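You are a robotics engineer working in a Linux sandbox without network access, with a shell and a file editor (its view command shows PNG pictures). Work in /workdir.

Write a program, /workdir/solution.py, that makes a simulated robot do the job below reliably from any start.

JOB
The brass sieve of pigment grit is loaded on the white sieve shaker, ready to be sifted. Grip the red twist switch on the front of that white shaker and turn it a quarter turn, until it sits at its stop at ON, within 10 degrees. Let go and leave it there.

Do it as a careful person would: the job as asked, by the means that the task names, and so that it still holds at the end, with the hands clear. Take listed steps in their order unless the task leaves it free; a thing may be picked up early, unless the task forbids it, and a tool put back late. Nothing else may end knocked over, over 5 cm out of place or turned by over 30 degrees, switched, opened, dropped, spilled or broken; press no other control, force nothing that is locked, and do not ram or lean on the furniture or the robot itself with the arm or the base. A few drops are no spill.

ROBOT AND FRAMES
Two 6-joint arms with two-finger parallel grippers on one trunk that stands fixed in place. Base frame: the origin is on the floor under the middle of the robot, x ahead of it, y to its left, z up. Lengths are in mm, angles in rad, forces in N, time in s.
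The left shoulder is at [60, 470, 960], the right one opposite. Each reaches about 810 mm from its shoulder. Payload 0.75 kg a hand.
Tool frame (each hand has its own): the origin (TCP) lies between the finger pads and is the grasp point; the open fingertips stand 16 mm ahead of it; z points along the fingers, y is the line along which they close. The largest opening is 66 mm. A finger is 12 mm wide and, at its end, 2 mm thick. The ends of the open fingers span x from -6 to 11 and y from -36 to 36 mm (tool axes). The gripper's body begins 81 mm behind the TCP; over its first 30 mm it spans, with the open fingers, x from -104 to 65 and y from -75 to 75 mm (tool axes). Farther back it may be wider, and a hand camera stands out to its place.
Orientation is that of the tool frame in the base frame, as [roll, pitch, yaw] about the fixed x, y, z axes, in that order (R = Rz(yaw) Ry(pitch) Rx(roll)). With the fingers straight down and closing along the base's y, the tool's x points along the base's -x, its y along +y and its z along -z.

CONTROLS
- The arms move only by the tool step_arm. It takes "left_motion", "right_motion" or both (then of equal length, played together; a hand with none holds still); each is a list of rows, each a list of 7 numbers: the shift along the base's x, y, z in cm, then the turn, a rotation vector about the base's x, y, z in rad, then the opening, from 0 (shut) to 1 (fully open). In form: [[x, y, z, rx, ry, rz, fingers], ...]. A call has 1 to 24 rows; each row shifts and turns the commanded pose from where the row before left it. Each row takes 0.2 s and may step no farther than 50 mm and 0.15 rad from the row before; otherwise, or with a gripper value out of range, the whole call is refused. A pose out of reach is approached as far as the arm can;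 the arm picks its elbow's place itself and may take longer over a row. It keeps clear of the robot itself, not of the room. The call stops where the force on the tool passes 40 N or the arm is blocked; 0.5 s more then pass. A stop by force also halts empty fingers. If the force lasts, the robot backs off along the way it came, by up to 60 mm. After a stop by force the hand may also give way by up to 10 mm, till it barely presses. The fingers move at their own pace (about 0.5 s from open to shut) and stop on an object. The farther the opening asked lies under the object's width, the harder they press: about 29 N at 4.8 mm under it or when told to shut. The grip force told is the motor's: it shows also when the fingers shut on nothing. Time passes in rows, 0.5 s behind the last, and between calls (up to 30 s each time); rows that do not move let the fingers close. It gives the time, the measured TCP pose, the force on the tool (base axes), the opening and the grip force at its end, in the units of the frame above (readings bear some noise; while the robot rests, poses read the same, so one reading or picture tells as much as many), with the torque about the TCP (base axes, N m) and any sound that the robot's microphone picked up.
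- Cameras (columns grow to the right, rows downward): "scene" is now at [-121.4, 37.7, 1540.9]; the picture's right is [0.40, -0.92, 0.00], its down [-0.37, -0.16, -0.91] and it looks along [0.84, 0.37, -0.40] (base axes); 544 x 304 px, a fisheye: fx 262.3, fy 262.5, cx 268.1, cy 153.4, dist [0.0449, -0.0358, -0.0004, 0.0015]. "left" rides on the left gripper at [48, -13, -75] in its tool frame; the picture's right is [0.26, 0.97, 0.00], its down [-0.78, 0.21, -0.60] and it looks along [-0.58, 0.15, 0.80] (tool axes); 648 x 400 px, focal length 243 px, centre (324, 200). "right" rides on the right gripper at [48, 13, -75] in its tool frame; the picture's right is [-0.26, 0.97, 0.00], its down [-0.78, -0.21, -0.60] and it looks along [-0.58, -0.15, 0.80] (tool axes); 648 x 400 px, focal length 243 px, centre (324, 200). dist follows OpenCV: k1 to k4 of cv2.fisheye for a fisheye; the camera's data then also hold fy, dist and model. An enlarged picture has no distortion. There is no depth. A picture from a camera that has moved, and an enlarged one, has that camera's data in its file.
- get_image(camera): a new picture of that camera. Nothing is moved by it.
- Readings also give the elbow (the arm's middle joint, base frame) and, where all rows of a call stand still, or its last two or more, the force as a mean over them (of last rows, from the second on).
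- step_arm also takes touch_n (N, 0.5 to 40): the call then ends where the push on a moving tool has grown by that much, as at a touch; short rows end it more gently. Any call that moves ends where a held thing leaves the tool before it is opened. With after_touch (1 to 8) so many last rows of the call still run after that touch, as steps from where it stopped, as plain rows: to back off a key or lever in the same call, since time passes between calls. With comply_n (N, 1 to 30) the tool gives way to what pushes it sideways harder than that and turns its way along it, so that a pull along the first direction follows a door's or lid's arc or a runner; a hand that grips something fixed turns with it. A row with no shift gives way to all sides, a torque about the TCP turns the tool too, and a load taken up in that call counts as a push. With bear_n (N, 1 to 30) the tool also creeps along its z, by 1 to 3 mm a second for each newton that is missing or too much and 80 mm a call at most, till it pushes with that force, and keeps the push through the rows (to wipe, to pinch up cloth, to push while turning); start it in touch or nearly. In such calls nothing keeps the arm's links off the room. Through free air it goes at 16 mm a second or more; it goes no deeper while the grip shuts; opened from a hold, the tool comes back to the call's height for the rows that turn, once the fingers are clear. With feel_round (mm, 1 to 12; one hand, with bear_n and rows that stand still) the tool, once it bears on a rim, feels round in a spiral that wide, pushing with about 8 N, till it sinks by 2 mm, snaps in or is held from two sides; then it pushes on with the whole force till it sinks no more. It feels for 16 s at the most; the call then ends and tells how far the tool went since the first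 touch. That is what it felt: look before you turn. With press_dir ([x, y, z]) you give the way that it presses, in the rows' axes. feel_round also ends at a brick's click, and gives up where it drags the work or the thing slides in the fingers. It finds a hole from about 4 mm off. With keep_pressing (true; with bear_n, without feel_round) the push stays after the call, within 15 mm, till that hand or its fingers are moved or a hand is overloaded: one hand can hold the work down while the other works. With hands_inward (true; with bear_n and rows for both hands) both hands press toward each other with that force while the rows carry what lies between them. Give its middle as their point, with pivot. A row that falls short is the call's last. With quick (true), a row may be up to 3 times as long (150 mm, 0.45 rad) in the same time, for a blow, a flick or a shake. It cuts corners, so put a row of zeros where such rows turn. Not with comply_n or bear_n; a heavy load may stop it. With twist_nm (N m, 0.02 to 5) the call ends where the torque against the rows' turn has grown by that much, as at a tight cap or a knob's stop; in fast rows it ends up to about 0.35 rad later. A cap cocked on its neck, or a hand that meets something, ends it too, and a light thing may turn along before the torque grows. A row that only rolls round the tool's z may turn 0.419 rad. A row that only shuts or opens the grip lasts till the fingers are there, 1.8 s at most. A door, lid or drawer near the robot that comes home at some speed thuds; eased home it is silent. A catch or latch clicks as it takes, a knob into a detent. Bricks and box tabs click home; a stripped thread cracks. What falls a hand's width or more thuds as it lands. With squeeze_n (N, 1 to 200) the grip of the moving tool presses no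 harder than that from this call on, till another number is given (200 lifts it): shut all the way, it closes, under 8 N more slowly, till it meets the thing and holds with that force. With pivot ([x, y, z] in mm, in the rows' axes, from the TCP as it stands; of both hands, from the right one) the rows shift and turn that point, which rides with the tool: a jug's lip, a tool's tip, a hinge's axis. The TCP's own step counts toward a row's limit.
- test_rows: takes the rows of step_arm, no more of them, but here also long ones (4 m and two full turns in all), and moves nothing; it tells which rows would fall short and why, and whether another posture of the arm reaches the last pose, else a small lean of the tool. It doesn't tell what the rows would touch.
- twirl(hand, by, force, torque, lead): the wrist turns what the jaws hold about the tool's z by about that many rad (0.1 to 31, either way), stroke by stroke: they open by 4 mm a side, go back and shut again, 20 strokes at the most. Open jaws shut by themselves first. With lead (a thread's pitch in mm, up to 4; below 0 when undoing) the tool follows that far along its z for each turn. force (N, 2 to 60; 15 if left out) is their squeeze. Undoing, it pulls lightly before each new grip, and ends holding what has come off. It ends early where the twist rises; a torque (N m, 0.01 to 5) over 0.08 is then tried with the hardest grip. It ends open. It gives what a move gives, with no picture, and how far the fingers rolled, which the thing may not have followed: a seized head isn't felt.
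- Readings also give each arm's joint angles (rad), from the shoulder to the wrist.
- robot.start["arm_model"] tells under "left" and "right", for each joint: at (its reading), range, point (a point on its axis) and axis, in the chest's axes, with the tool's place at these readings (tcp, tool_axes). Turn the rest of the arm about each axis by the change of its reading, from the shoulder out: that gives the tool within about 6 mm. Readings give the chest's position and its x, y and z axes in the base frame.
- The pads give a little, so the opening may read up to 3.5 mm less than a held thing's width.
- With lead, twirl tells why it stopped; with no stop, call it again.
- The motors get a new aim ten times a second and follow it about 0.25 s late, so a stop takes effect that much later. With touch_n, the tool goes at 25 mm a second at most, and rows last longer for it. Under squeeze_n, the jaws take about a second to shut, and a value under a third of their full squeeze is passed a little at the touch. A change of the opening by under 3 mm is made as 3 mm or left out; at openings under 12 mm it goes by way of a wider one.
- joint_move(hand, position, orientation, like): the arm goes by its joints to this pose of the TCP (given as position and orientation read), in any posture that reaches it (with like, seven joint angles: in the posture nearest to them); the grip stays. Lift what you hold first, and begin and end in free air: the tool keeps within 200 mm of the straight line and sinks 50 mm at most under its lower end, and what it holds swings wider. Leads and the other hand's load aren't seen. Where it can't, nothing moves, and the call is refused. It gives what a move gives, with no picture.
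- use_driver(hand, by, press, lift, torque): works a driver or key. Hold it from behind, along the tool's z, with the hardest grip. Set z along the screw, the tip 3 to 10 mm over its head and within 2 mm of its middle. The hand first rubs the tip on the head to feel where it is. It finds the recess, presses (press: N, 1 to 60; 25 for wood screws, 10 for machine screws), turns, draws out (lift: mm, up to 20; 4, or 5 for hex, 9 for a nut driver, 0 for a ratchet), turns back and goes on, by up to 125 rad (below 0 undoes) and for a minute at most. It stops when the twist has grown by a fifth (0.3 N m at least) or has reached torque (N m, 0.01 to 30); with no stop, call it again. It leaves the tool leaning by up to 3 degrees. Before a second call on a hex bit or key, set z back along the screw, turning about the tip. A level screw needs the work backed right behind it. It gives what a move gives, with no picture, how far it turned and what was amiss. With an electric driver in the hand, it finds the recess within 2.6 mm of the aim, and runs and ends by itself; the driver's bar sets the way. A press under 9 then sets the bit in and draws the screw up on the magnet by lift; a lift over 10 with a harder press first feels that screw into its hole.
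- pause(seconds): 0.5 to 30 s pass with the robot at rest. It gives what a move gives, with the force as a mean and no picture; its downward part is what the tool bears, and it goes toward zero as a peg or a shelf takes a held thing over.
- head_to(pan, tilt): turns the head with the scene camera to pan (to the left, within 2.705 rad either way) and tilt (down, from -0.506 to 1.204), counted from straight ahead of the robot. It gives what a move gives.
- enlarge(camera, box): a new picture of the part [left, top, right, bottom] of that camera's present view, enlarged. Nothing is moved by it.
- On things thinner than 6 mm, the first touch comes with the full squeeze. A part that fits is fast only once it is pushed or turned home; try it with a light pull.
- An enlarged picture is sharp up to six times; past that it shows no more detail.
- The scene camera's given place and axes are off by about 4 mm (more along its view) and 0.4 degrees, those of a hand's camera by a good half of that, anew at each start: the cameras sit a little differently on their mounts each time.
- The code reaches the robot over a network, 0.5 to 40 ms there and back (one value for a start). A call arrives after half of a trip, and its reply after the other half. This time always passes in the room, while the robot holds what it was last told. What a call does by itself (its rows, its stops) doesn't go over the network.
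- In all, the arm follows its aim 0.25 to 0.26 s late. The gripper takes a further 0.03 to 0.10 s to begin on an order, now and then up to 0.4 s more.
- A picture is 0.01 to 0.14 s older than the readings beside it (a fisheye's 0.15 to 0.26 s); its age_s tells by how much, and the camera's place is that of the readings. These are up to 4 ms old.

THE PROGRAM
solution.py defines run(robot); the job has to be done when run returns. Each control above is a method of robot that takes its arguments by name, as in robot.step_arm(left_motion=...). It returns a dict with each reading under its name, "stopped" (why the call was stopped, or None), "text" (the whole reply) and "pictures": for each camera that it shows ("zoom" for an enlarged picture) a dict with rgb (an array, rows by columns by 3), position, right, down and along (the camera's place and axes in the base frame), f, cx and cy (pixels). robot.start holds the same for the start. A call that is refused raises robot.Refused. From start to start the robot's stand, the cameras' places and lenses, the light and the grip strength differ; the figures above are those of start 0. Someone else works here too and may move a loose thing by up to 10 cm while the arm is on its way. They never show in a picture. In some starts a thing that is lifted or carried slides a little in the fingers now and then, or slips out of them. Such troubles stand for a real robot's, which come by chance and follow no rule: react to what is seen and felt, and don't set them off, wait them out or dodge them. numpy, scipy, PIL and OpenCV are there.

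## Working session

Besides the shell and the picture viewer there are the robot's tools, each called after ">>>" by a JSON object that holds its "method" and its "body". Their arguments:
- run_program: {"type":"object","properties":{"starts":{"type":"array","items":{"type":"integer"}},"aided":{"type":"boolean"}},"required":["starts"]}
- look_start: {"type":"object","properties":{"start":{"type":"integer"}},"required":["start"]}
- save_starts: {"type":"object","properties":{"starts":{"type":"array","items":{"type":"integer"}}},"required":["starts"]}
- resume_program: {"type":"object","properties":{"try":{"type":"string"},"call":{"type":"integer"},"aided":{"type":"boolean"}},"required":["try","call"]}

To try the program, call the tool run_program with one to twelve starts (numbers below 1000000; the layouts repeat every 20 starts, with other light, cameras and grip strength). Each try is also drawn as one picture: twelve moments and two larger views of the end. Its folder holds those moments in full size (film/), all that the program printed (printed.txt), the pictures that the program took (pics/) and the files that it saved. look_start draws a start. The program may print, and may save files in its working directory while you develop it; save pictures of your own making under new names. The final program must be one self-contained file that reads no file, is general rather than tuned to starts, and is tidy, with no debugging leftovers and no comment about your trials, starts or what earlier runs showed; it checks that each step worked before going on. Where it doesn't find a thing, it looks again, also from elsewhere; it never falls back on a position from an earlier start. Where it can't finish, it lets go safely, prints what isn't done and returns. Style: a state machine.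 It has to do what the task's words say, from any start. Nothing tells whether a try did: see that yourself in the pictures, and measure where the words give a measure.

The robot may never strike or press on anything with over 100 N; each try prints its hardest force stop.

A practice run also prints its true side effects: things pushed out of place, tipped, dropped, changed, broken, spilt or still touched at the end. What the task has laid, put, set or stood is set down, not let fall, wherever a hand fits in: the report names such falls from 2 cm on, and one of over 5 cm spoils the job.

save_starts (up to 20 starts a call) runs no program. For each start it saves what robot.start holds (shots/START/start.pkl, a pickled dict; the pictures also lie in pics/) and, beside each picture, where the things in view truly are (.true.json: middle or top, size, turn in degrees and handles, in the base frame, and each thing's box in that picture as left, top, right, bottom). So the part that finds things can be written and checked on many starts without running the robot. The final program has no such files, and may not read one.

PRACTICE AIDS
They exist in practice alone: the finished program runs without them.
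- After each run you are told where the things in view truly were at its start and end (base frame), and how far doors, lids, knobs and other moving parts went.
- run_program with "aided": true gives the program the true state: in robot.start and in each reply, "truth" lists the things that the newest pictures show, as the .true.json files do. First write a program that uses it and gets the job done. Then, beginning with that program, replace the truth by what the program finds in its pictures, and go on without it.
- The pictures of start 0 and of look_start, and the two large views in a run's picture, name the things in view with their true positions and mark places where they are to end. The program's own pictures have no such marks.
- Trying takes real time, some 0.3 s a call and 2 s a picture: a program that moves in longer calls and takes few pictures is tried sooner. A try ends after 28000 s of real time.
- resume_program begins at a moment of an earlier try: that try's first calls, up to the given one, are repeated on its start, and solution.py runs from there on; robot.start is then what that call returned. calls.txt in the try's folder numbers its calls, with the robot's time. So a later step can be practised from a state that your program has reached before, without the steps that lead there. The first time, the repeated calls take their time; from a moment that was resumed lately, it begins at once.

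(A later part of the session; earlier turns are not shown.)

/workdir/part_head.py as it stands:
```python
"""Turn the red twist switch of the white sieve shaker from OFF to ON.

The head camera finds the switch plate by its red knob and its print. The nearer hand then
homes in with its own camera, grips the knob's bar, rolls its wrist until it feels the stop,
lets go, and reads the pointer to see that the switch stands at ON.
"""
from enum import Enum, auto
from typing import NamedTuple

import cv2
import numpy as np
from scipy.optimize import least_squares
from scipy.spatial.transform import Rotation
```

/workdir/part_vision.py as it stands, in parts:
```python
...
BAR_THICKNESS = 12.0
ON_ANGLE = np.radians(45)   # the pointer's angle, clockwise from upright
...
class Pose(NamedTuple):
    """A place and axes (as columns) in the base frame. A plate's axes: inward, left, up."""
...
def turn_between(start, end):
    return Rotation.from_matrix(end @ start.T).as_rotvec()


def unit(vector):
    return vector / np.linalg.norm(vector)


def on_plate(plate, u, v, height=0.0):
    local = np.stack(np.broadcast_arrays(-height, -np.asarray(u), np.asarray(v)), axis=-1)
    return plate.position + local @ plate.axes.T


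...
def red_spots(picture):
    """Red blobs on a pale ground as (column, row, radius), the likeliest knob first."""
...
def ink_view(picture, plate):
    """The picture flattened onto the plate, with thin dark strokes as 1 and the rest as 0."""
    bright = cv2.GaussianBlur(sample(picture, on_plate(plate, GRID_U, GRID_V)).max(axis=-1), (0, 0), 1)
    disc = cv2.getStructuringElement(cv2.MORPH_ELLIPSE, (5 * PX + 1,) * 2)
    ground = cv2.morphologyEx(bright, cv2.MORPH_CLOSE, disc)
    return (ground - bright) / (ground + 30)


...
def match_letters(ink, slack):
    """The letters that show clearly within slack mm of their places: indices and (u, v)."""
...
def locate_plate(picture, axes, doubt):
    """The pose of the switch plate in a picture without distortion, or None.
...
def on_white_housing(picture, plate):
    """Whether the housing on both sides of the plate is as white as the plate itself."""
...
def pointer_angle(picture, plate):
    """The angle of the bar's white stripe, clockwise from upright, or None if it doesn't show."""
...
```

```bash
cd /workdir; cut -c1-120 runs/008_start10/printed.txt | head -48
```

```text
-- FIND
   sight True [539.4   0.8 970.9] [ 0.2 -0.1 -0. ] -43.8 9
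-- STAGE
4.4 l P [252.4, 378.2, 1154.3] F [5.7, -4.6, 4.0] T [-0.13, -0.39, 0.08] q [0.44, -0.42, 1.67, 0.0, 1.91, 0.44] gap 66.1
8.2 r P [411.0, -9.2, 1028.8] F [-0.5, 3.7, 5.8] T [-0.1, -0.02, -0.38] q [1.22, 0.48, 1.48, -1.46, 1.06, 1.11] gap 66.1
   sight True [538.8   1.9 968.5] [-1.2 -0.8  0.7] -44.3 8 tool off [ -21.9  -23.9 -110.1] [-1.4  0.8  2.3]
10.2 r P [451.1, -0.8, 990.1] F [-8.4, -17.6, 1.5] T [-0.01, -0.04, -0.42] q [1.16, 0.62, 1.4, -1.54, 1.0, 1.11] gap 33.
11.1 r P [478.4, 1.4, 982.0] F [-10.2, -17.0, 2.6] T [0.0, -0.01, -0.4] q [1.11, 0.68, 1.33, -1.56, 0.97, 1.11] gap 33.1
roll -45 axis z 968.5114947066031 grasp z 970.1879805308056
11.8 r P [478.9, 2.6, 980.0] F [-7.0, -12.1, 3.1] T [-0.01, 0.04, -0.27] q [1.11, 0.68, 1.32, -1.56, 0.97, 1.11] gap 33.
12.6 r P [479.2, 3.1, 978.5] F [-0.9, -2.2, 4.9] T [-0.02, 0.04, -0.17] q [1.11, 0.69, 1.32, -1.57, 0.97, 1.13] gap 33.1
13.3 r P [479.5, 3.6, 976.5] F [1.5, 4.4, 5.7] T [0.0, 0.05, -0.23] q [1.11, 0.69, 1.32, -1.58, 0.97, 1.14] gap 33.1 0.1
14.0 r P [479.5, 3.5, 972.4] F [2.0, 3.3, 4.6] T [0.01, 0.11, -0.08] q [1.11, 0.7, 1.32, -1.58, 0.97, 1.15] gap 33.1 0.1
14.8 r P [479.5, 3.4, 968.2] F [1.7, 3.9, 6.1] T [0.02, 0.12, -0.07] q [1.11, 0.7, 1.33, -1.59, 0.97, 1.16] gap 33.1 0.1
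15.5 r P [479.5, 3.5, 964.0] F [1.4, 4.5, 5.1] T [0.03, 0.13, -0.01] q [1.11, 0.71, 1.33, -1.6, 0.97, 1.18] gap 33.1 0.1
16.2 r P [479.1, 3.3, 959.6] F [2.3, 3.5, 4.4] T [0.0, 0.16, -0.01] q [1.11, 0.72, 1.33, -1.6, 0.97, 1.19] gap 33.1 0.1 
17.0 r P [479.1, 3.2, 955.9] F [2.7, 3.2, 5.7] T [0.03, 0.15, 0.04] q [1.11, 0.72, 1.34, -1.61, 0.97, 1.2] gap 33.1 0.0 
17.7 r P [479.3, 3.6, 951.8] F [0.4, 1.3, 4.0] T [0.01, 0.09, -0.02] q [1.11, 0.73, 1.34, -1.62, 0.97, 1.21] gap 33.1 0.
18.4 r P [479.6, 3.8, 946.8] F [0.7, 2.0, 6.1] T [0.02, 0.13, -0.02] q [1.11, 0.74, 1.34, -1.62, 0.97, 1.22] gap 33.1 0.
19.1 r P [479.5, 4.0, 944.8] F [-3.3, -8.0, 5.0] T [0.08, 0.38, 0.26] q [1.11, 0.74, 1.34, -1.62, 0.97, 1.22] gap 33.1 0
19.9 r P [479.8, 4.5, 944.9] F [-2.4, -2.5, 8.4] T [0.1, 0.69, 0.45] q [1.11, 0.75, 1.34, -1.63, 0.97, 1.24] gap 33.1 0.
20.6 r P [479.8, 5.0, 944.8] F [0.1, 0.9, 10.7] T [0.16, 1.0, 0.66] q [1.11, 0.75, 1.34, -1.64, 0.97, 1.25] gap 33.1 0.2
21.3 r P [480.0, 5.1, 945.0] F [-2.0, -3.0, 12.7] T [0.23, 1.29, 0.87] q [1.11, 0.75, 1.34, -1.65, 0.97, 1.26] gap 33.1 
22.1 r P [480.0, 4.9, 945.1] F [-0.2, -0.4, 15.3] T [0.18, 1.57, 0.96] q [1.11, 0.75, 1.34, -1.66, 0.98, 1.28] gap 33.1 
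23.2 r P [478.9, 1.6, 963.7] F [-1.0, -1.4, -8.7] T [-0.11, -0.21, -0.35] q [1.11, 0.71, 1.32, -1.55, 0.97, 1.09] gap 33
25.6 r P [453.6, 4.9, 1004.6] F [11.1, 20.9, -3.8] T [0.02, 0.04, 0.48] q [1.16, 0.63, 1.33, -1.51, 1.04, 1.86] gap 33.1
26.5 r P [475.0, -1.0, 1005.0] F [0.8, 3.3, 4.0] T [-0.05, -0.02, -0.44] q [1.11, 0.63, 1.33, -1.55, 0.98, 1.91] gap 33.
roll 0 axis z 968.5114947066031 grasp z 970.1879805308056
27.2 r P [475.2, -0.6, 1005.2] F [0.1, 3.5, 4.4] T [-0.03, 0.0, -0.45] q [1.11, 0.63, 1.33, -1.56, 0.98, 1.93] gap 33.1 
27.9 r P [475.1, -0.6, 1001.5] F [0.9, 3.7, 5.6] T [-0.07, 0.0, -0.4] q [1.11, 0.64, 1.34, -1.57, 0.98, 1.94] gap 33.1 0
28.7 r P [475.1, -0.8, 997.3] F [1.7, 3.8, 5.3] T [0.01, 0.06, -0.24] q [1.11, 0.64, 1.35, -1.57, 0.98, 1.95] gap 33.1 0
29.4 r P [474.9, -1.0, 992.9] F [-0.2, 3.1, 5.4] T [-0.05, 0.01, -0.33] q [1.11, 0.65, 1.35, -1.58, 0.98, 1.97] gap 33.1
30.1 r P [475.0, -0.5, 989.0] F [0.1, 4.3, 6.0] T [-0.04, 0.02, -0.36] q [1.11, 0.66, 1.35, -1.59, 0.98, 1.98] gap 33.1 
30.9 r P [475.3, -0.7, 984.2] F [-0.1, 1.8, 6.3] T [0.0, 0.01, -0.31] q [1.11, 0.67, 1.35, -1.59, 0.98, 1.99] gap 33.1 0
31.6 r P [474.8, -1.5, 981.0] F [2.1, 3.4, 5.0] T [-0.01, 0.05, -0.2] q [1.11, 0.67, 1.36, -1.6, 0.98, 2.0] gap 33.1 0.1
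32.3 r P [474.9, -1.2, 977.1] F [1.0, 4.3, 5.1] T [-0.01, 0.04, -0.21] q [1.11, 0.67, 1.37, -1.61, 0.98, 2.01] gap 33.1 
33.1 r P [475.1, -0.9, 973.4] F [1.7, 2.9, 5.3] T [-0.02, 0.04, -0.19] q [1.11, 0.68, 1.37, -1.61, 0.98, 2.02] gap 33.1 
33.8 r P [475.3, -0.5, 968.8] F [1.8, 2.5, 5.2] T [0.01, 0.06, -0.18] q [1.11, 0.69, 1.37, -1.62, 0.98, 2.03] gap 33.1 0
34.5 r P [475.2, -0.6, 963.5] F [-0.6, 0.2, 4.2] T [0.01, 0.1, -0.1] q [1.11, 0.7, 1.37, -1.62, 0.98, 2.04] gap 33.1 0.0
35.3 r P [475.3, -0.1, 959.9] F [1.5, 2.7, 5.1] T [0.03, 0.1, -0.02] q [1.11, 0.7, 1.37, -1.63, 0.98, 2.05] gap 33.1 0.2
36.0 r P [475.1, -0.4, 957.0] F [0.7, 3.4, 4.9] T [0.02, 0.1, -0.01] q [1.11, 0.71, 1.38, -1.64, 0.98, 2.06] gap 33.1 0.
36.7 r P [474.9, -0.6, 952.9] F [1.2, 3.7, 4.7] T [-0.01, 0.18, 0.08] q [1.11, 0.71, 1.38, -1.64, 0.98, 2.08] gap 33.1 0
37.5 r P [475.0, -0.6, 948.2] F [1.8, 3.7, 5.2] T [0.0, 0.21, 0.07] q [1.11, 0.72, 1.38, -1.65, 0.98, 2.09] gap 33.1 0.1
38.2 r P [474.9, -0.4, 944.4] F [2.0, 3.3, 5.5] T [0.05, 0.22, 0.17] q [1.11, 0.73, 1.38, -1.66, 0.98, 2.1] gap 33.1 0.1
39.4 r P [475.2, -1.7, 983.4] F [-0.3, -0.8, -9.2] T [-0.07, -0.17, -0.22] q [1.11, 0.66, 1.34, -1.55, 0.98, 1.91] gap 3
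41.7 r P [453.5, 2.8, 1000.6] F [6.6, 11.3, -5.9] T [0.03, 0.13, 0.3] q [1.16, 0.63, 1.34, -1.51, 1.04, 2.77] gap 33.1 0
42.6 r P [474.8, -2.3, 1002.0] F [-7.1, -10.0, 1.9] T [-0.04, 0.0, -0.37] q [1.11, 0.63, 1.34, -1.54, 0.97, 2.81] gap 33
roll 50 axis z 968.5114947066031 grasp z 970.1879805308056
```

```bash
cd /workdir; cat > part_motion.py <<'E'


# --------------------------------------------------------------------------- moving

SHOULDERS = {"left": np.array([60.0, 470.0, 960.0]), "right": np.array([60.0, -470.0, 960.0])}
INWARD = {"left": -1, "right": 1}   # the way along y from each shoulder to the robot's middle
UP = np.array([0.0, 0.0, 1.0])
STILL = np.zeros(3)
WRIST_TO_TCP = 200.0
OPEN, NARROW, SHUT = 1.0, 0.45, 0.0


class Arm:
    """One arm, with its latest readings. Every move returns whether it ran to its end."""

    def __init__(self, robot, side):
        self.robot, self.side, self.reply = robot, side, robot.start
        self.rest_axes = self.pose.axes

    def reading(self, name):
        return self.reply[f"{self.side}_{name}"]

    @property
    def pose(self):
        return Pose(np.array(self.reading("position")),
                    Rotation.from_euler("xyz", self.reading("orientation")).as_matrix())

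    @property
    def twist(self):
        """The torque against a clockwise roll, N m."""
        return -self.pose.axes[:, 2] @ self.reading("wrist_torque")

    def play(self, shift, turn, opening, count, **options):
        """Shift (mm) and turn (rad) the commanded pose in count equal rows."""
        count = max(1, int(np.ceil(count)))
        rows = [[*map(float, shift / 10 / count), *map(float, turn / count), opening]] * count
        for first in range(0, count, 24):
            self.reply = self.robot.step_arm(**{f"{self.side}_motion": rows[first:first + 24]}, **options)
            if self.reply["stopped"]:
                return False
        return True

    def move_to(self, goal, opening, step=25.0):
        shift, turn = goal.position - self.pose.position, turn_between(self.pose.axes, goal.axes)
        return self.play(shift, turn, opening, max(np.linalg.norm(shift) / step, np.linalg.norm(turn) / 0.1))

    def draw_back(self, distance, lift, step):
        """Draw the open hand back along its fingers, and upward."""
        return self.move_to(drawn_back(self.pose, distance, lift), OPEN, step)

    def set_fingers(self, opening):
        return self.play(STILL, STILL, opening, 2)

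    def roll(self, angle, **options):
        """Roll the shut hand about its own z, so that only the last joint has to move."""
        return self.play(STILL, self.pose.axes[:, 2] * angle, SHUT, abs(angle) / 0.08, **options)

    def park(self):
        """Bring the hand high in front of its own shoulder, out of the way."""
        place = SHOULDERS[self.side] + (190, 90 * INWARD[self.side], 190)
        self.move_to(Pose(place, self.rest_axes), OPEN, step=35)
        return np.linalg.norm(self.pose.position - place) < 60


def drawn_back(pose, distance, lift=0.0):
    return Pose(pose.position - distance * pose.axes[:, 2] + lift * UP, pose.axes)


# --------------------------------------------------------------------------- the grasp

HOLD_HEIGHT = 23.5          # middle of the stretch of bar between the pads
HOLD_AHEAD = 9.0            # how far ahead of the TCP that point lies
PITCH = np.radians(15)      # fingers down by this much, so that the gripper clears the bench
EASY_REACH = 525.0          # shoulder to wrist; beyond it joint friction reads as a large force


def grasp_pose(plate, angle, yaw):
    """The tool's pose on a bar that points at angle: pads along its sides, camera below."""
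    z = plate.axes @ (np.cos(PITCH) * np.cos(yaw), np.cos(PITCH) * np.sin(yaw), -np.sin(PITCH))
    bar = plate.axes @ (0, -np.sin(angle), np.cos(angle))
    y = unit(np.cross(bar, z))
    return Pose(on_plate(plate, 0, 0, HOLD_HEIGHT) - HOLD_AHEAD * z, np.column_stack([np.cross(y, z), y, z]))


def easy_yaw(plate, side):
    """The least slant toward the shoulder that keeps the elbow well bent, or None."""
    for yaw in np.radians(np.arange(0, 16)) * INWARD[side]:
        wrist = drawn_back(grasp_pose(plate, 0, yaw), WRIST_TO_TCP).position
        if np.linalg.norm(wrist - SHOULDERS[side]) < EASY_REACH:
            return yaw
    return None


# --------------------------------------------------------------------------- the job

HEAD_VIEWS = [(0.0, 0.7), (0.5, 0.7), (-0.5, 0.7), (0.0, 0.4), (0.0, 1.0)]   # pan, tilt
HEAD_DOUBT = np.radians([0.5, 0.5, 15])     # the plate is upright, but may face another way
HAND_DOUBT = np.radians([5, 5, 5])          # a hand lies some degrees off its readings
MAX_MISS = 5.0              # mm beside the line of approach
JAM_TORQUE = 0.7            # N m; the switch is never turned harder than this
STOP_TORQUE = 0.2           # N m more than in free turning tell of the stop
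STOP_STEP = np.radians(3)
ON_TOLERANCE = np.radians(5)
MAX_APPROACHES = 6
MAX_SEARCHES = 2


class State(Enum):
    FIND = auto()       # find the switch with the head camera
    UNCOVER = auto()    # take both hands out of that camera's view
    STAGE = auto()      # park one hand, bring the other before the switch
    CHECK = auto()      # read the pointer with the hand camera
    AIM = auto()        # home in on the bar
    GRIP = auto()       # straddle the bar and shut
    TURN = auto()       # roll clockwise up to the stop
    RELEASE = auto()    # open and back off
    WITHDRAW = auto()   # get the hand clear
    END = auto()


class Job:
    """The state machine: each state's method does one step, checks it and names the next state."""

    def __init__(self, robot):
        self.robot = robot
        self.arms = {side: Arm(robot, side) for side in SHOULDERS}
        self.arm = None         # the working arm, while it is out at the switch
        self.plate = None       # the switch plate, as last seen
        self.angle = None       # the pointer, as last seen
        self.yaw = 0.0
        self.searches = 0
        self.approaches = 0
        self.trouble = None

    def run(self):
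        state = State.FIND
        while state is not State.END:
            try:
                state = getattr(self, state.name.lower())()
            except self.robot.Refused as refusal:
                self.trouble = f"a call was refused in {state.name}: {refusal}"
                state = State.END if state is State.WITHDRAW else State.WITHDRAW
        if self.trouble:
            print(f"Not done: switching the shaker ON and leaving it clear; {self.trouble}.")
        else:
            print(f"Done: the switch stands {np.degrees(self.left_to_turn()):.0f} degrees from its stop at ON.")

    def give_up(self, trouble):
        self.trouble = trouble
        return State.WITHDRAW

    # ----- looking

    def enlarged(self, camera, view, column, row, half):
        height, width = view["rgb"].shape[:2]
        box = np.clip([column - half, row - half, column + half, row + half], 0, [width, height] * 2)
        return self.robot.enlarge(camera=camera, box=[int(edge) for edge in box])["pictures"]["zoom"]

    def sight(self, picture, axes, doubt):
        """Take plate and pointer from the picture, if it shows them on the white shaker."""
        plate = locate_plate(picture, axes, doubt)
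        if plate is None or not on_white_housing(picture, plate):
            return False
        angle = pointer_angle(picture, plate)
        if angle is None:
            return False
        self.plate, self.angle = plate, float(np.clip(angle, -ON_ANGLE, ON_ANGLE))
        return True

    def look_with_head(self, pan, tilt):
        self.robot.head_to(pan=pan, tilt=tilt)
        view = self.robot.get_image(camera="scene")["pictures"]["scene"]
        for column, row, radius in red_spots(view)[:4]:
            if self.sight(self.enlarged("scene", view, column, row, max(30, 6 * radius)), np.eye(3), HEAD_DOUBT):
                return True
        return False

    def look_with_hand(self):
        camera = self.arm.side
        view = self.robot.get_image(camera=camera)["pictures"][camera]
        for column, row, radius in red_spots(view)[:2]:
            if self.sight(self.enlarged(camera, view, column, row, 3 * radius), self.plate.axes, HAND_DOUBT):
                return True
        return self.sight(view, self.plate.axes, HAND_DOUBT)

    def search_with_hand(self):
        """Look from where the hand is, and if need be from farther back at other rolls."""
        if self.look_with_hand():
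            return True
        for angle, back in ((self.angle / 2, 110), (0.0, 140)):
            self.arm.move_to(drawn_back(self.grasp(angle), back, lift=25), OPEN)
            if self.look_with_hand():
                return True
        return False

    # ----- measures

    def grasp(self, angle):
        return grasp_pose(self.plate, angle, self.yaw)

    def left_to_turn(self):
        return ON_ANGLE - self.angle

    def offset(self):
        """Where the TCP is from the grasp, in the grasp's axes."""
        grasp = self.grasp(self.angle)
        return grasp.axes.T @ (self.arm.pose.position - grasp.position)

    def lined_up(self):
        return np.abs(self.offset()[:2]).max() < MAX_MISS

    # ----- states

    def find(self):
        for pan, tilt in HEAD_VIEWS if self.searches else HEAD_VIEWS[:1]:
            if self.look_with_head(pan, tilt):
                return State.STAGE
        return State.UNCOVER

    def uncover(self):
        self.searches += 1
        if self.searches > MAX_SEARCHES:
            return self.give_up("the switch cannot be seen")
        if self.arm:
            self.arm.draw_back(40, lift=80, step=20)
            self.arm = None
        for arm in self.arms.values():
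            if not arm.park():
                return self.give_up(f"the {arm.side} hand is blocked")
        return State.FIND

    def stage(self):
        side, other = ("left", "right") if self.plate.position[1] > 30 else ("right", "left")
        self.yaw = easy_yaw(self.plate, side)
        if self.yaw is None:
            return self.give_up("the switch is out of reach")
        if not self.arms[other].park():
            return self.give_up(f"the {other} hand is blocked")
        self.arm = self.arms[side]
        if not self.arm.move_to(drawn_back(self.grasp(self.angle), 105, lift=25), OPEN):
            return State.UNCOVER
        return State.CHECK

    def check(self):
        if not self.search_with_hand():
            return State.UNCOVER
        if self.left_to_turn() < ON_TOLERANCE:
            return State.WITHDRAW
        if self.approaches >= MAX_APPROACHES:
            return self.give_up(f"the switch is still {np.degrees(self.left_to_turn()):.0f} degrees short")
        return State.AIM

    def aim(self):
        # Always advancing keeps the joints' friction on one side, so that each step lands true.
        self.approaches += 1
        for back in (80, 55, 30):
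            if not (self.arm.move_to(drawn_back(self.grasp(self.angle), back), OPEN, step=12)
                    and self.look_with_hand()):
                return State.RELEASE
        return State.GRIP

    def grip(self):
        for back in (16, 0):
            if not (self.arm.move_to(drawn_back(self.grasp(self.angle), back), NARROW, step=5)
                    and self.lined_up()):
                return State.RELEASE
        if not (self.arm.set_fingers(SHUT) and abs(self.arm.reading("finger_gap") - BAR_THICKNESS) < 6):
            return State.RELEASE
        return State.TURN

    def turn(self):
        goal = self.grasp(ON_ANGLE).axes
        if self.arm.roll(turn_between(self.arm.pose.axes, goal) @ goal[:, 2], twist_nm=JAM_TORQUE):
            free = self.arm.twist
            for _ in range(4):
                if not self.arm.roll(STOP_STEP) or self.arm.twist > free + STOP_TORQUE:
                    break
        return State.RELEASE

    def release(self):
        self.arm.set_fingers(OPEN)
        if self.arm.reading("finger_gap") < 3 * BAR_THICKNESS:
            return self.give_up("the fingers do not open")
        # The lift makes up for the sag that comes when the joints reverse.
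        self.arm.draw_back(65, lift=20, step=10)
        if self.offset()[2] > -30:
            return self.give_up("the hand does not come away from the switch")
        return State.CHECK

    def withdraw(self):
        if self.arm:
            self.arm.set_fingers(OPEN)
            self.arm.draw_back(60, lift=80, step=20)
            if np.linalg.norm(self.offset()) < 80 and not self.trouble:
                self.trouble = "the hand is still close to the switch"
        return State.END


def run(robot):
    Job(robot).run()
E
cat > part_dev.py <<'E'


# ---- development wrapper
np.set_printoptions(precision=1, suppress=True, linewidth=200)
_run = run
_L = []
def _p(*a): _L.append(' '.join(str(x) for x in a))
class _Log:
    def __init__(s, robot):
        s._r = robot; s.start = robot.start; s.Refused = robot.Refused
    def __getattr__(s, name):
        def call(**k):
            r = getattr(s._r, name)(**k)
            if name in ('step_arm', 'pause'):
                h = 'left' if 'left_motion' in k else 'right'
                sw = [t['now'] for t in r.get('truth', []) if 'switch' in t['name']]
                z = Rotation.from_euler('xyz', r[h+'_orientation']).as_matrix()[:, 2]
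                _p(f"{r['time']:.1f} {h[0]} P", r[h+'_position'], 'F', r[h+'_force'], 'tw %.2f' % (-z @ r[h+'_wrist_torque']), 'q', [round(x,2) for i,x in enumerate(r[h+'_joint angles']) if i != 2], 'gap', r[h+'_finger_gap'], r[h+'_grip_force'], sw or '', r.get('heard', ''), r['stopped'] or '')
            return r
        return call
_sight = Job.sight
def _sight_log(self, picture, axes, doubt):
    ok = _sight(self, picture, axes, doubt)
    extra = ''
    if ok and self.arm is not None:
        g = self.grasp(self.angle); p = self.arm.pose
        extra = ('tool off', self.offset(), np.degrees(g.axes.T @ turn_between(g.axes, p.axes)))
    _p('   sight', ok, *((self.plate.position, np.degrees(turn_between(np.eye(3), self.plate.axes)), round(np.degrees(self.angle), 1), len(match_letters(ink_view(picture, self.plate), 1)[0])) if ok else ()), *extra)
    return ok
Job.sight = _sight_log
_lined = Job.lined_up
def _lined_log(self):
    _p('   offset', self.offset()); return _lined(self)
Job.lined_up = _lined_log
_S = []
def _wrap(n):
    f = getattr(Job, n)
    def g(self):
        _p('--', n.upper()); _S.append(n); return f(self)
    setattr(Job, n, g)
for _s in State:
    if hasattr(Job, _s.name.lower()): _wrap(_s.name.lower())
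def run(robot):
    try:
        _run(_Log(robot))
    finally:
        print(' '.join(_S)); open('log.txt', 'w').write('\n'.join(_L) + '\n')
E
cat part_head.py part_vision.py part_motion.py part_dev.py > solution.py; python3 -c "import solution"
```

```text
(no output)
```

>>> {"method": "run_program", "body": {"starts": [7,10,3,4,6,19], "aided": true}}

```text
start 7: the program ran to its end; ended at 49 s after 47 calls; force stops 0; side effects: none; picture: runs/009_start7/film.png
truly, at the start (base frame, mm): sieve shaker power switch middle [528.0, -50.0, 966.0], turned to 0.0 degrees (shut 0.0, open 90.0); weighing dish middle [450.0, 130.0, 923.0], turned 90.0 degrees; kitchen scale middle [530.0, 330.0, 909.0], turned -90.0 degrees; pigment sieve middle [690.0, -150.0, 1077.0], turned 90.0 degrees; sieve shaker deck middle [690.0, -150.0, 1035.0], slid to 0.0 (shut -12.0, open 12.0); stirrers drawer middle [604.0, 3.0, 763.0], slid to 0.0 (shut 0.0, open 371.0)
truly, at the end (base frame, mm): sieve shaker power switch middle [528.0, -50.0, 966.0], turned to 89.0 degrees (shut 0.0, open 90.0); weighing dish middle [450.0, 130.0, 923.0], turned 90.0 degrees; pigment sieve middle [690.0, -153.0, 1077.0], turned 90.0 degrees; sieve shaker deck middle [690.0, -153.0, 1035.0], slid to 3.0 (shut -12.0, open 12.0); kitchen scale middle [530.0, 330.0, 909.0], turned -90.0 degrees; stirrers drawer middle [604.0, 3.0, 763.0], slid to 0.0 (shut 0.0, open 371.0); glue size jar middle [450.0, 650.0, 960.0], turned 90.0 degrees
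truly, parts that move: sieve shaker power switch turns from 0 (shut) to 90 (open) degrees: 0 at the start, 0 to 90 on the way, 89 at the end; sieve shaker deck slides from -12 (shut) to 12 (open) mm: 0 at the start, -3 to 3 on the way, 3 at the end; stirrers drawer slides from 0 (shut) to 371 (open) mm: 0 at the start, 0 to 0 on the way, 0 at the end
Done: the switch stands 0 degrees from its stop at ON.
find stage check aim grip turn release check aim grip turn release check withdraw

start 10: the program ran to its end; ended at 32 s after 28 calls; force stops 0; side effects: none; picture: runs/009_start10/film.png
truly, at the start (base frame, mm): sieve shaker power switch middle [528.0, 0.0, 966.0], turned to 0.0 degrees (shut 0.0, open 90.0); weighing dish middle [450.0, 180.0, 923.0], turned 90.0 degrees; kitchen scale middle [530.0, 380.0, 909.0], turned -90.0 degrees; pigment sieve middle [690.0, -100.0, 1077.0], turned 90.0 degrees; sieve shaker deck middle [690.0, -100.0, 1035.0], slid to 0.0 (shut -12.0, open 12.0)
truly, at the end (base frame, mm): sieve shaker power switch middle [528.0, 0.0, 966.0], turned to 90.0 degrees (shut 0.0, open 90.0); weighing dish middle [450.0, 180.0, 923.0], turned 90.0 degrees; pigment sieve middle [690.0, -103.0, 1077.0], turned 90.0 degrees; sieve shaker deck middle [690.0, -103.0, 1035.0], slid to 2.9 (shut -12.0, open 12.0); kitchen scale middle [530.0, 380.0, 909.0], turned -90.0 degrees; stirrers drawer middle [604.0, 53.0, 763.0], slid to 0.0 (shut 0.0, open 371.0); glue size jar middle [450.0, 700.0, 960.0], turned 90.0 degrees
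truly, parts that move: sieve shaker power switch turns from 0 (shut) to 90 (open) degrees: 0 at the start, 0 to 90 on the way, 90 at the end; sieve shaker deck slides from -12 (shut) to 12 (open) mm: 0 at the start, -2.9 to 3 on the way, 2.9 at the end; stirrers drawer slides from 0 (shut) to 371 (open) mm: 0 at the start, 0 to 0 on the way, 0 at the end
Done: the switch stands 0 degrees from its stop at ON.
find stage check aim grip turn release check withdraw

start 3: the program ran to its end; ended at 46 s after 45 calls; force stops 0; side effects: none; picture: runs/009_start3/film.png
truly, at the start (base frame, mm): sieve shaker power switch middle [578.0, -50.0, 966.0], turned to 0.0 degrees (shut 0.0, open 90.0); weighing dish middle [500.0, 130.0, 923.0], turned 90.0 degrees; kitchen scale tare button middle [494.0, 275.0, 919.0], slid to -0.0 (shut 0.0, open 2.0); kitchen scale middle [580.0, 330.0, 909.0], turned -90.0 degrees; pigment sieve middle [740.0, -150.0, 1077.0], turned 90.0 degrees; sieve shaker deck middle [740.0, -150.0, 1035.0], slid to 0.0 (shut -12.0, open 12.0)
truly, at the end (base frame, mm): sieve shaker power switch middle [578.0, -50.0, 966.0], turned to 90.0 degrees (shut 0.0, open 90.0); weighing dish middle [500.0, 130.0, 923.0], turned 90.0 degrees; pigment sieve middle [740.0, -148.0, 1077.0], turned 90.0 degrees; sieve shaker deck middle [740.0, -148.0, 1035.0], slid to -1.8 (shut -12.0, open 12.0); kitchen scale tare button middle [494.0, 275.0, 919.0], slid to -0.0 (shut 0.0, open 2.0); stirrers drawer middle [654.0, 3.0, 763.0], slid to 0.0 (shut 0.0, open 371.0); kitchen scale middle [580.0, 330.0, 909.0], turned -90.0 degrees; glue size jar middle [500.0, 650.0, 960.0], turned 90.0 degrees
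truly, parts that move: sieve shaker power switch turns from 0 (shut) to 90 (open) degrees: 0 at the start, 0 to 90 on the way, 90 at the end; kitchen scale tare button slides from 0 (shut) to 2 (open) mm: -0 at the start, -0 to -0 on the way, -0 at the end; sieve shaker deck slides from -12 (shut) to 12 (open) mm: 0 at the start, -3 to 3 on the way, -1.8 at the end; stirrers drawer slides from 0 (shut) to 371 (open) mm: 0 at the start, 0 to 0 on the way, 0 at the end
Done: the switch stands 0 degrees from its stop at ON.
find stage check aim grip turn release check aim grip turn release check withdraw

start 4: the program ran to its end; ended at 121 s after 129 calls; force stops 0; side effects: none; picture: runs/009_start4/film.png
truly, at the start (base frame, mm): sieve shaker power switch middle [528.0, -50.0, 966.0], turned to 0.0 degrees (shut 0.0, open 90.0); weighing dish middle [450.0, 130.0, 923.0], turned 90.0 degrees; kitchen scale middle [530.0, 330.0, 909.0], turned -90.0 degrees; pigment sieve middle [690.0, -150.0, 1077.0], turned 90.0 degrees; sieve shaker deck middle [690.0, -150.0, 1035.0], slid to 0.0 (shut -12.0, open 12.0)
truly, at the end (base frame, mm): sieve shaker power switch middle [528.0, -50.0, 966.0], turned to 78.5 degrees (shut 0.0, open 90.0); weighing dish middle [450.0, 130.0, 923.0], turned 90.0 degrees; pigment sieve middle [690.0, -153.0, 1077.0], turned 90.0 degrees; sieve shaker deck middle [690.0, -152.0, 1035.0], slid to 2.3 (shut -12.0, open 12.0); kitchen scale middle [530.0, 330.0, 909.0], turned -90.0 degrees; stirrers drawer middle [604.0, 3.0, 763.0], slid to 0.0 (shut 0.0, open 371.0); glue size jar middle [450.0, 650.0, 960.0], turned 90.0 degrees
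truly, parts that move: sieve shaker power switch turns from 0 (shut) to 90 (open) degrees: 0 at the start, 0 to 90 on the way, 78.5 at the end; sieve shaker deck slides from -12 (shut) to 12 (open) mm: 0 at the start, -3 to 3 on the way, 2.3 at the end; stirrers drawer slides from 0 (shut) to 371 (open) mm: 0 at the start, 0 to 0 on the way, 0 at the end
Not done: switching the shaker ON and leaving it clear; the switch is still 11 degrees short.
find uncover find stage check aim grip turn release check aim grip turn release check aim grip turn release check aim grip turn release check aim grip turn release check aim grip turn release check withdraw

start 6: the program ran to its end; ended at 31 s after 27 calls; force stops 0; side effects: none; picture: runs/009_start6/film.png
truly, at the start (base frame, mm): sieve shaker power switch middle [578.0, -50.0, 966.0], turned to 0.0 degrees (shut 0.0, open 90.0); weighing dish middle [500.0, 130.0, 923.0], turned 90.0 degrees; kitchen scale tare button middle [494.0, 275.0, 919.0], slid to -0.0 (shut 0.0, open 2.0); kitchen scale middle [580.0, 330.0, 909.0], turned -90.0 degrees
truly, at the end (base frame, mm): sieve shaker power switch middle [578.0, -50.0, 966.0], turned to 90.0 degrees (shut 0.0, open 90.0); weighing dish middle [500.0, 130.0, 923.0], turned 90.0 degrees; pigment sieve middle [740.0, -147.0, 1077.0], turned 90.0 degrees; sieve shaker deck middle [740.0, -147.0, 1035.0], slid to -2.9 (shut -12.0, open 12.0); kitchen scale tare button middle [494.0, 275.0, 919.0], slid to -0.0 (shut 0.0, open 2.0); stirrers drawer middle [654.0, 4.0, 763.0], slid to 0.0 (shut 0.0, open 371.0); kitchen scale middle [580.0, 330.0, 909.0], turned -90.0 degrees; glue size jar middle [500.0, 650.0, 960.0], turned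 90.0 degrees
truly, parts that move: sieve shaker power switch turns from 0 (shut) to 90 (open) degrees: 0 at the start, 0 to 90 on the way, 90 at the end; kitchen scale tare button slides from 0 (shut) to 2 (open) mm: -0 at the start, -0 to -0 on the way, -0 at the end; sieve shaker deck slides from -12 (shut) to 12 (open) mm: 0 at the start, -2.9 to 3 on the way, -2.9 at the end; stirrers drawer slides from 0 (shut) to 371 (open) mm: 0 at the start, 0 to 0 on the way, 0 at the end
Done: the switch stands 0 degrees from its stop at ON.
find stage check aim grip turn release check withdraw

start 19: the program ran to its end; ended at 37 s after 35 calls; force stops 0; side effects: none; picture: runs/009_start19/film.png
truly, at the start (base frame, mm): sieve shaker power switch middle [528.0, 0.0, 966.0], turned to 0.0 degrees (shut 0.0, open 90.0); weighing dish middle [450.0, 180.0, 923.0], turned 90.0 degrees; pigment sieve middle [690.0, -100.0, 1077.0], turned 90.0 degrees; sieve shaker deck middle [690.0, -100.0, 1035.0], slid to 0.0 (shut -12.0, open 12.0); kitchen scale middle [530.0, 380.0, 909.0], turned -90.0 degrees
truly, at the end (base frame, mm): sieve shaker power switch middle [528.0, 0.0, 966.0], turned to 90.0 degrees (shut 0.0, open 90.0); weighing dish middle [450.0, 180.0, 923.0], turned 90.0 degrees; pigment sieve middle [690.0, -101.0, 1077.0], turned 90.0 degrees; sieve shaker deck middle [690.0, -101.0, 1035.0], slid to 0.8 (shut -12.0, open 12.0); kitchen scale middle [530.0, 380.0, 909.0], turned -90.0 degrees; stirrers drawer middle [604.0, 53.0, 763.0], slid to 0.0 (shut 0.0, open 371.0); glue size jar middle [450.0, 700.0, 960.0], turned 90.0 degrees
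truly, parts that move: sieve shaker power switch turns from 0 (shut) to 90 (open) degrees: 0 at the start, 0 to 90 on the way, 90 at the end; sieve shaker deck slides from -12 (shut) to 12 (open) mm: 0 at the start, -2.5 to 2.9 on the way, 0.8 at the end; stirrers drawer slides from 0 (shut) to 371 (open) mm: 0 at the start, 0 to 0 on the way, 0 at the end
Done: the switch stands 0 degrees from its stop at ON.
find uncover find stage check aim grip turn release check withdraw
```

```bash
cd /workdir; cat part_motion.py; cat part_dev.py
```

```text
# --------------------------------------------------------------------------- moving

SHOULDERS = {"left": np.array([60.0, 470.0, 960.0]), "right": np.array([60.0, -470.0, 960.0])}
INWARD = {"left": -1, "right": 1}   # the way along y from each shoulder to the robot's middle
UP = np.array([0.0, 0.0, 1.0])
STILL = np.zeros(3)
WRIST_TO_TCP = 200.0
OPEN, NARROW, SHUT = 1.0, 0.45, 0.0


class Arm:
    """One arm, with its latest readings. Every move returns whether it ran to its end."""

    def __init__(self, robot, side):
        self.robot, self.side, self.reply = robot, side, robot.start
        self.rest_axes = self.pose.axes

    def reading(self, name):
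        return self.reply[f"{self.side}_{name}"]

    @property
    def pose(self):
        return Pose(np.array(self.reading("position")),
                    Rotation.from_euler("xyz", self.reading("orientation")).as_matrix())

    @property
    def twist(self):
        """The torque against a clockwise roll, N m."""
        return -self.pose.axes[:, 2] @ self.reading("wrist_torque")

    def play(self, shift, turn, opening, count, **options):
        """Shift (mm) and turn (rad) the commanded pose in count equal rows."""
        count = max(1, int(np.ceil(count)))
        rows = [[*map(float, shift / 10 / count), *map(float, turn / count), opening]] * count
        for first in range(0, count, 24):
            self.reply = self.robot.step_arm(**{f"{self.side}_motion": rows[first:first + 24]}, **options)
            if self.reply["stopped"]:
                return False
        return True

    def move_to(self, goal, opening, step=25.0):
        shift, turn = goal.position - self.pose.position, turn_between(self.pose.axes, goal.axes)
        return self.play(shift, turn, opening, max(np.linalg.norm(shift) / step, np.linalg.norm(turn) / 0.1))

    def draw_back(self, distance, lift, step):
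        """Draw the open hand back along its fingers, and upward."""
        return self.move_to(drawn_back(self.pose, distance, lift), OPEN, step)

    def set_fingers(self, opening):
        return self.play(STILL, STILL, opening, 2)

    def roll(self, angle, **options):
        """Roll the shut hand about its own z, so that only the last joint has to move."""
        return self.play(STILL, self.pose.axes[:, 2] * angle, SHUT, abs(angle) / 0.08, **options)

    def park(self):
        """Bring the hand high in front of its own shoulder, out of the way."""
        place = SHOULDERS[self.side] + (190, 90 * INWARD[self.side], 190)
        self.move_to(Pose(place, self.rest_axes), OPEN, step=35)
        return np.linalg.norm(self.pose.position - place) < 60


def drawn_back(pose, distance, lift=0.0):
    return Pose(pose.position - distance * pose.axes[:, 2] + lift * UP, pose.axes)


# --------------------------------------------------------------------------- the grasp

HOLD_HEIGHT = 23.5          # middle of the stretch of bar between the pads
HOLD_AHEAD = 9.0            # how far ahead of the TCP that point lies
PITCH = np.radians(15)      # fingers down by this much, so that the gripper clears the bench
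EASY_REACH = 525.0          # shoulder to wrist; beyond it joint friction reads as a large force


def grasp_pose(plate, angle, yaw):
    """The tool's pose on a bar that points at angle: pads along its sides, camera below."""
    z = plate.axes @ (np.cos(PITCH) * np.cos(yaw), np.cos(PITCH) * np.sin(yaw), -np.sin(PITCH))
    bar = plate.axes @ (0, -np.sin(angle), np.cos(angle))
    y = unit(np.cross(bar, z))
    return Pose(on_plate(plate, 0, 0, HOLD_HEIGHT) - HOLD_AHEAD * z, np.column_stack([np.cross(y, z), y, z]))


def easy_yaw(plate, side):
    """The least slant toward the shoulder that keeps the elbow well bent, or None."""
    for yaw in np.radians(np.arange(0, 16)) * INWARD[side]:
        wrist = drawn_back(grasp_pose(plate, 0, yaw), WRIST_TO_TCP).position
        if np.linalg.norm(wrist - SHOULDERS[side]) < EASY_REACH:
            return yaw
    return None


# --------------------------------------------------------------------------- the job

HEAD_VIEWS = [(0.0, 0.7), (0.5, 0.7), (-0.5, 0.7), (0.0, 0.4), (0.0, 1.0)]   # pan, tilt
HEAD_DOUBT = np.radians([0.5, 0.5, 15])     # the plate is upright, but may face another way
HAND_DOUBT = np.radians([5, 5, 5])          # a hand lies some degrees off its readings
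MAX_MISS = 5.0              # mm beside the line of approach
JAM_TORQUE = 0.7            # N m; the switch is never turned harder than this
STOP_TORQUE = 0.2           # N m more than in free turning tell of the stop
STOP_STEP = np.radians(3)
ON_TOLERANCE = np.radians(5)
MAX_APPROACHES = 6
MAX_SEARCHES = 2


class State(Enum):
    FIND = auto()       # find the switch with the head camera
    UNCOVER = auto()    # take both hands out of that camera's view
    STAGE = auto()      # park one hand, bring the other before the switch
    CHECK = auto()      # read the pointer with the hand camera
    AIM = auto()        # home in on the bar
    GRIP = auto()       # straddle the bar and shut
    TURN = auto()       # roll clockwise up to the stop
    RELEASE = auto()    # open and back off
    WITHDRAW = auto()   # get the hand clear
    END = auto()


class Job:
    """The state machine: each state's method does one step, checks it and names the next state."""

    def __init__(self, robot):
        self.robot = robot
        self.arms = {side: Arm(robot, side) for side in SHOULDERS}
        self.arm = None         # the working arm, while it is out at the switch
        self.plate = None       # the switch plate, as last seen
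        self.angle = None       # the pointer, as last seen
        self.yaw = 0.0
        self.searches = 0
        self.approaches = 0
        self.trouble = None

    def run(self):
        state = State.FIND
        while state is not State.END:
            try:
                state = getattr(self, state.name.lower())()
            except self.robot.Refused as refusal:
                self.trouble = f"a call was refused in {state.name}: {refusal}"
                state = State.END if state is State.WITHDRAW else State.WITHDRAW
        if self.trouble:
            print(f"Not done: switching the shaker ON and leaving it clear; {self.trouble}.")
        else:
            print(f"Done: the switch stands {np.degrees(self.left_to_turn()):.0f} degrees from its stop at ON.")

    def give_up(self, trouble):
        self.trouble = trouble
        return State.WITHDRAW

    # ----- looking

    def enlarged(self, camera, view, column, row, half):
        height, width = view["rgb"].shape[:2]
        box = np.clip([column - half, row - half, column + half, row + half], 0, [width, height] * 2)
        return self.robot.enlarge(camera=camera, box=[int(edge) for edge in box])["pictures"]["zoom"]

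    def sight(self, picture, axes, doubt):
        """Take plate and pointer from the picture, if it shows them on the white shaker."""
        plate = locate_plate(picture, axes, doubt)
        if plate is None or not on_white_housing(picture, plate):
            return False
        angle = pointer_angle(picture, plate)
        if angle is None:
            return False
        self.plate, self.angle = plate, float(np.clip(angle, -ON_ANGLE, ON_ANGLE))
        return True

    def look_with_head(self, pan, tilt):
        self.robot.head_to(pan=pan, tilt=tilt)
        view = self.robot.get_image(camera="scene")["pictures"]["scene"]
        for column, row, radius in red_spots(view)[:4]:
            if self.sight(self.enlarged("scene", view, column, row, max(30, 6 * radius)), np.eye(3), HEAD_DOUBT):
                return True
        return False

    def look_with_hand(self):
        camera = self.arm.side
        view = self.robot.get_image(camera=camera)["pictures"][camera]
        for column, row, radius in red_spots(view)[:2]:
            if self.sight(self.enlarged(camera, view, column, row, 3 * radius), self.plate.axes, HAND_DOUBT):
                return True
        return self.sight(view, self.plate.axes, HAND_DOUBT)

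    def search_with_hand(self):
        """Look from where the hand is, and if need be from farther back at other rolls."""
        if self.look_with_hand():
            return True
        for angle, back in ((self.angle / 2, 110), (0.0, 140)):
            self.arm.move_to(drawn_back(self.grasp(angle), back, lift=25), OPEN)
            if self.look_with_hand():
                return True
        return False

    # ----- measures

    def grasp(self, angle):
        return grasp_pose(self.plate, angle, self.yaw)

    def left_to_turn(self):
        return ON_ANGLE - self.angle

    def offset(self):
        """Where the TCP is from the grasp, in the grasp's axes."""
        grasp = self.grasp(self.angle)
        return grasp.axes.T @ (self.arm.pose.position - grasp.position)

    def lined_up(self):
        return np.abs(self.offset()[:2]).max() < MAX_MISS

    # ----- states

    def find(self):
        for pan, tilt in HEAD_VIEWS if self.searches else HEAD_VIEWS[:1]:
            if self.look_with_head(pan, tilt):
                return State.STAGE
        return State.UNCOVER

    def uncover(self):
        self.searches += 1
        if self.searches > MAX_SEARCHES:
            return self.give_up("the switch cannot be seen")
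        if self.arm:
            self.arm.draw_back(40, lift=80, step=20)
            self.arm = None
        for arm in self.arms.values():
            if not arm.park():
                return self.give_up(f"the {arm.side} hand is blocked")
        return State.FIND

    def stage(self):
        side, other = ("left", "right") if self.plate.position[1] > 30 else ("right", "left")
        self.yaw = easy_yaw(self.plate, side)
        if self.yaw is None:
            return self.give_up("the switch is out of reach")
        if not self.arms[other].park():
            return self.give_up(f"the {other} hand is blocked")
        self.arm = self.arms[side]
        if not self.arm.move_to(drawn_back(self.grasp(self.angle), 105, lift=25), OPEN):
            return State.UNCOVER
        return State.CHECK

    def check(self):
        if not self.search_with_hand():
            return State.UNCOVER
        if self.left_to_turn() < ON_TOLERANCE:
            return State.WITHDRAW
        if self.approaches >= MAX_APPROACHES:
            return self.give_up(f"the switch is still {np.degrees(self.left_to_turn()):.0f} degrees short")
        return State.AIM

    def aim(self):
        # Always advancing keeps the joints' friction on one side, so that each step lands true.
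        self.approaches += 1
        for back in (80, 55, 30):
            if not (self.arm.move_to(drawn_back(self.grasp(self.angle), back), OPEN, step=12)
                    and self.look_with_hand()):
                return State.RELEASE
        return State.GRIP

    def grip(self):
        for back in (16, 0):
            if not (self.arm.move_to(drawn_back(self.grasp(self.angle), back), NARROW, step=5)
                    and self.lined_up()):
                return State.RELEASE
        if not (self.arm.set_fingers(SHUT) and abs(self.arm.reading("finger_gap") - BAR_THICKNESS) < 6):
            return State.RELEASE
        return State.TURN

    def turn(self):
        goal = self.grasp(ON_ANGLE).axes
        if self.arm.roll(turn_between(self.arm.pose.axes, goal) @ goal[:, 2], twist_nm=JAM_TORQUE):
            free = self.arm.twist
            for _ in range(4):
                if not self.arm.roll(STOP_STEP) or self.arm.twist > free + STOP_TORQUE:
                    break
        return State.RELEASE

    def release(self):
        self.arm.set_fingers(OPEN)
        if self.arm.reading("finger_gap") < 3 * BAR_THICKNESS:
            return self.give_up("the fingers do not open")
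        # The lift makes up for the sag that comes when the joints reverse.
        self.arm.draw_back(65, lift=20, step=10)
        if self.offset()[2] > -30:
            return self.give_up("the hand does not come away from the switch")
        return State.CHECK

    def withdraw(self):
        if self.arm:
            self.arm.set_fingers(OPEN)
            self.arm.draw_back(60, lift=80, step=20)
            if np.linalg.norm(self.offset()) < 80 and not self.trouble:
                self.trouble = "the hand is still close to the switch"
        return State.END


def run(robot):
    Job(robot).run()


# ---- development wrapper
np.set_printoptions(precision=1, suppress=True, linewidth=200)
_run = run
_L = []
def _p(*a): _L.append(' '.join(str(x) for x in a))
class _Log:
    def __init__(s, robot):
        s._r = robot; s.start = robot.start; s.Refused = robot.Refused
    def __getattr__(s, name):
        def call(**k):
            r = getattr(s._r, name)(**k)
            if name in ('step_arm', 'pause'):
                h = 'left' if 'left_motion' in k else 'right'
                sw = [t['now'] for t in r.get('truth', []) if 'switch' in t['name']]
                z = Rotation.from_euler('xyz', r[h+'_orientation']).as_matrix()[:, 2]
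                _p(f"{r['time']:.1f} {h[0]} P", r[h+'_position'], 'F', r[h+'_force'], 'tw %.2f' % (-z @ r[h+'_wrist_torque']), 'q', [round(x,2) for i,x in enumerate(r[h+'_joint angles']) if i != 2], 'gap', r[h+'_finger_gap'], r[h+'_grip_force'], sw or '', r.get('heard', ''), r['stopped'] or '')
            return r
        return call
_sight = Job.sight
def _sight_log(self, picture, axes, doubt):
    ok = _sight(self, picture, axes, doubt)
    extra = ''
    if ok and self.arm is not None:
        g = self.grasp(self.angle); p = self.arm.pose
        extra = ('tool off', self.offset(), np.degrees(g.axes.T @ turn_between(g.axes, p.axes)))
    _p('   sight', ok, *((self.plate.position, np.degrees(turn_between(np.eye(3), self.plate.axes)), round(np.degrees(self.angle), 1), len(match_letters(ink_view(picture, self.plate), 1)[0])) if ok else ()), *extra)
    return ok
Job.sight = _sight_log
_lined = Job.lined_up
def _lined_log(self):
    _p('   offset', self.offset()); return _lined(self)
Job.lined_up = _lined_log
_S = []
def _wrap(n):
    f = getattr(Job, n)
    def g(self):
        _p('--', n.upper()); _S.append(n); return f(self)
    setattr(Job, n, g)
for _s in State:
    if hasattr(Job, _s.name.lower()): _wrap(_s.name.lower())
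def run(robot):
    try:
        _run(_Log(robot))
    finally:
        print(' '.join(_S)); open('log.txt', 'w').write('\n'.join(_L) + '\n')
```

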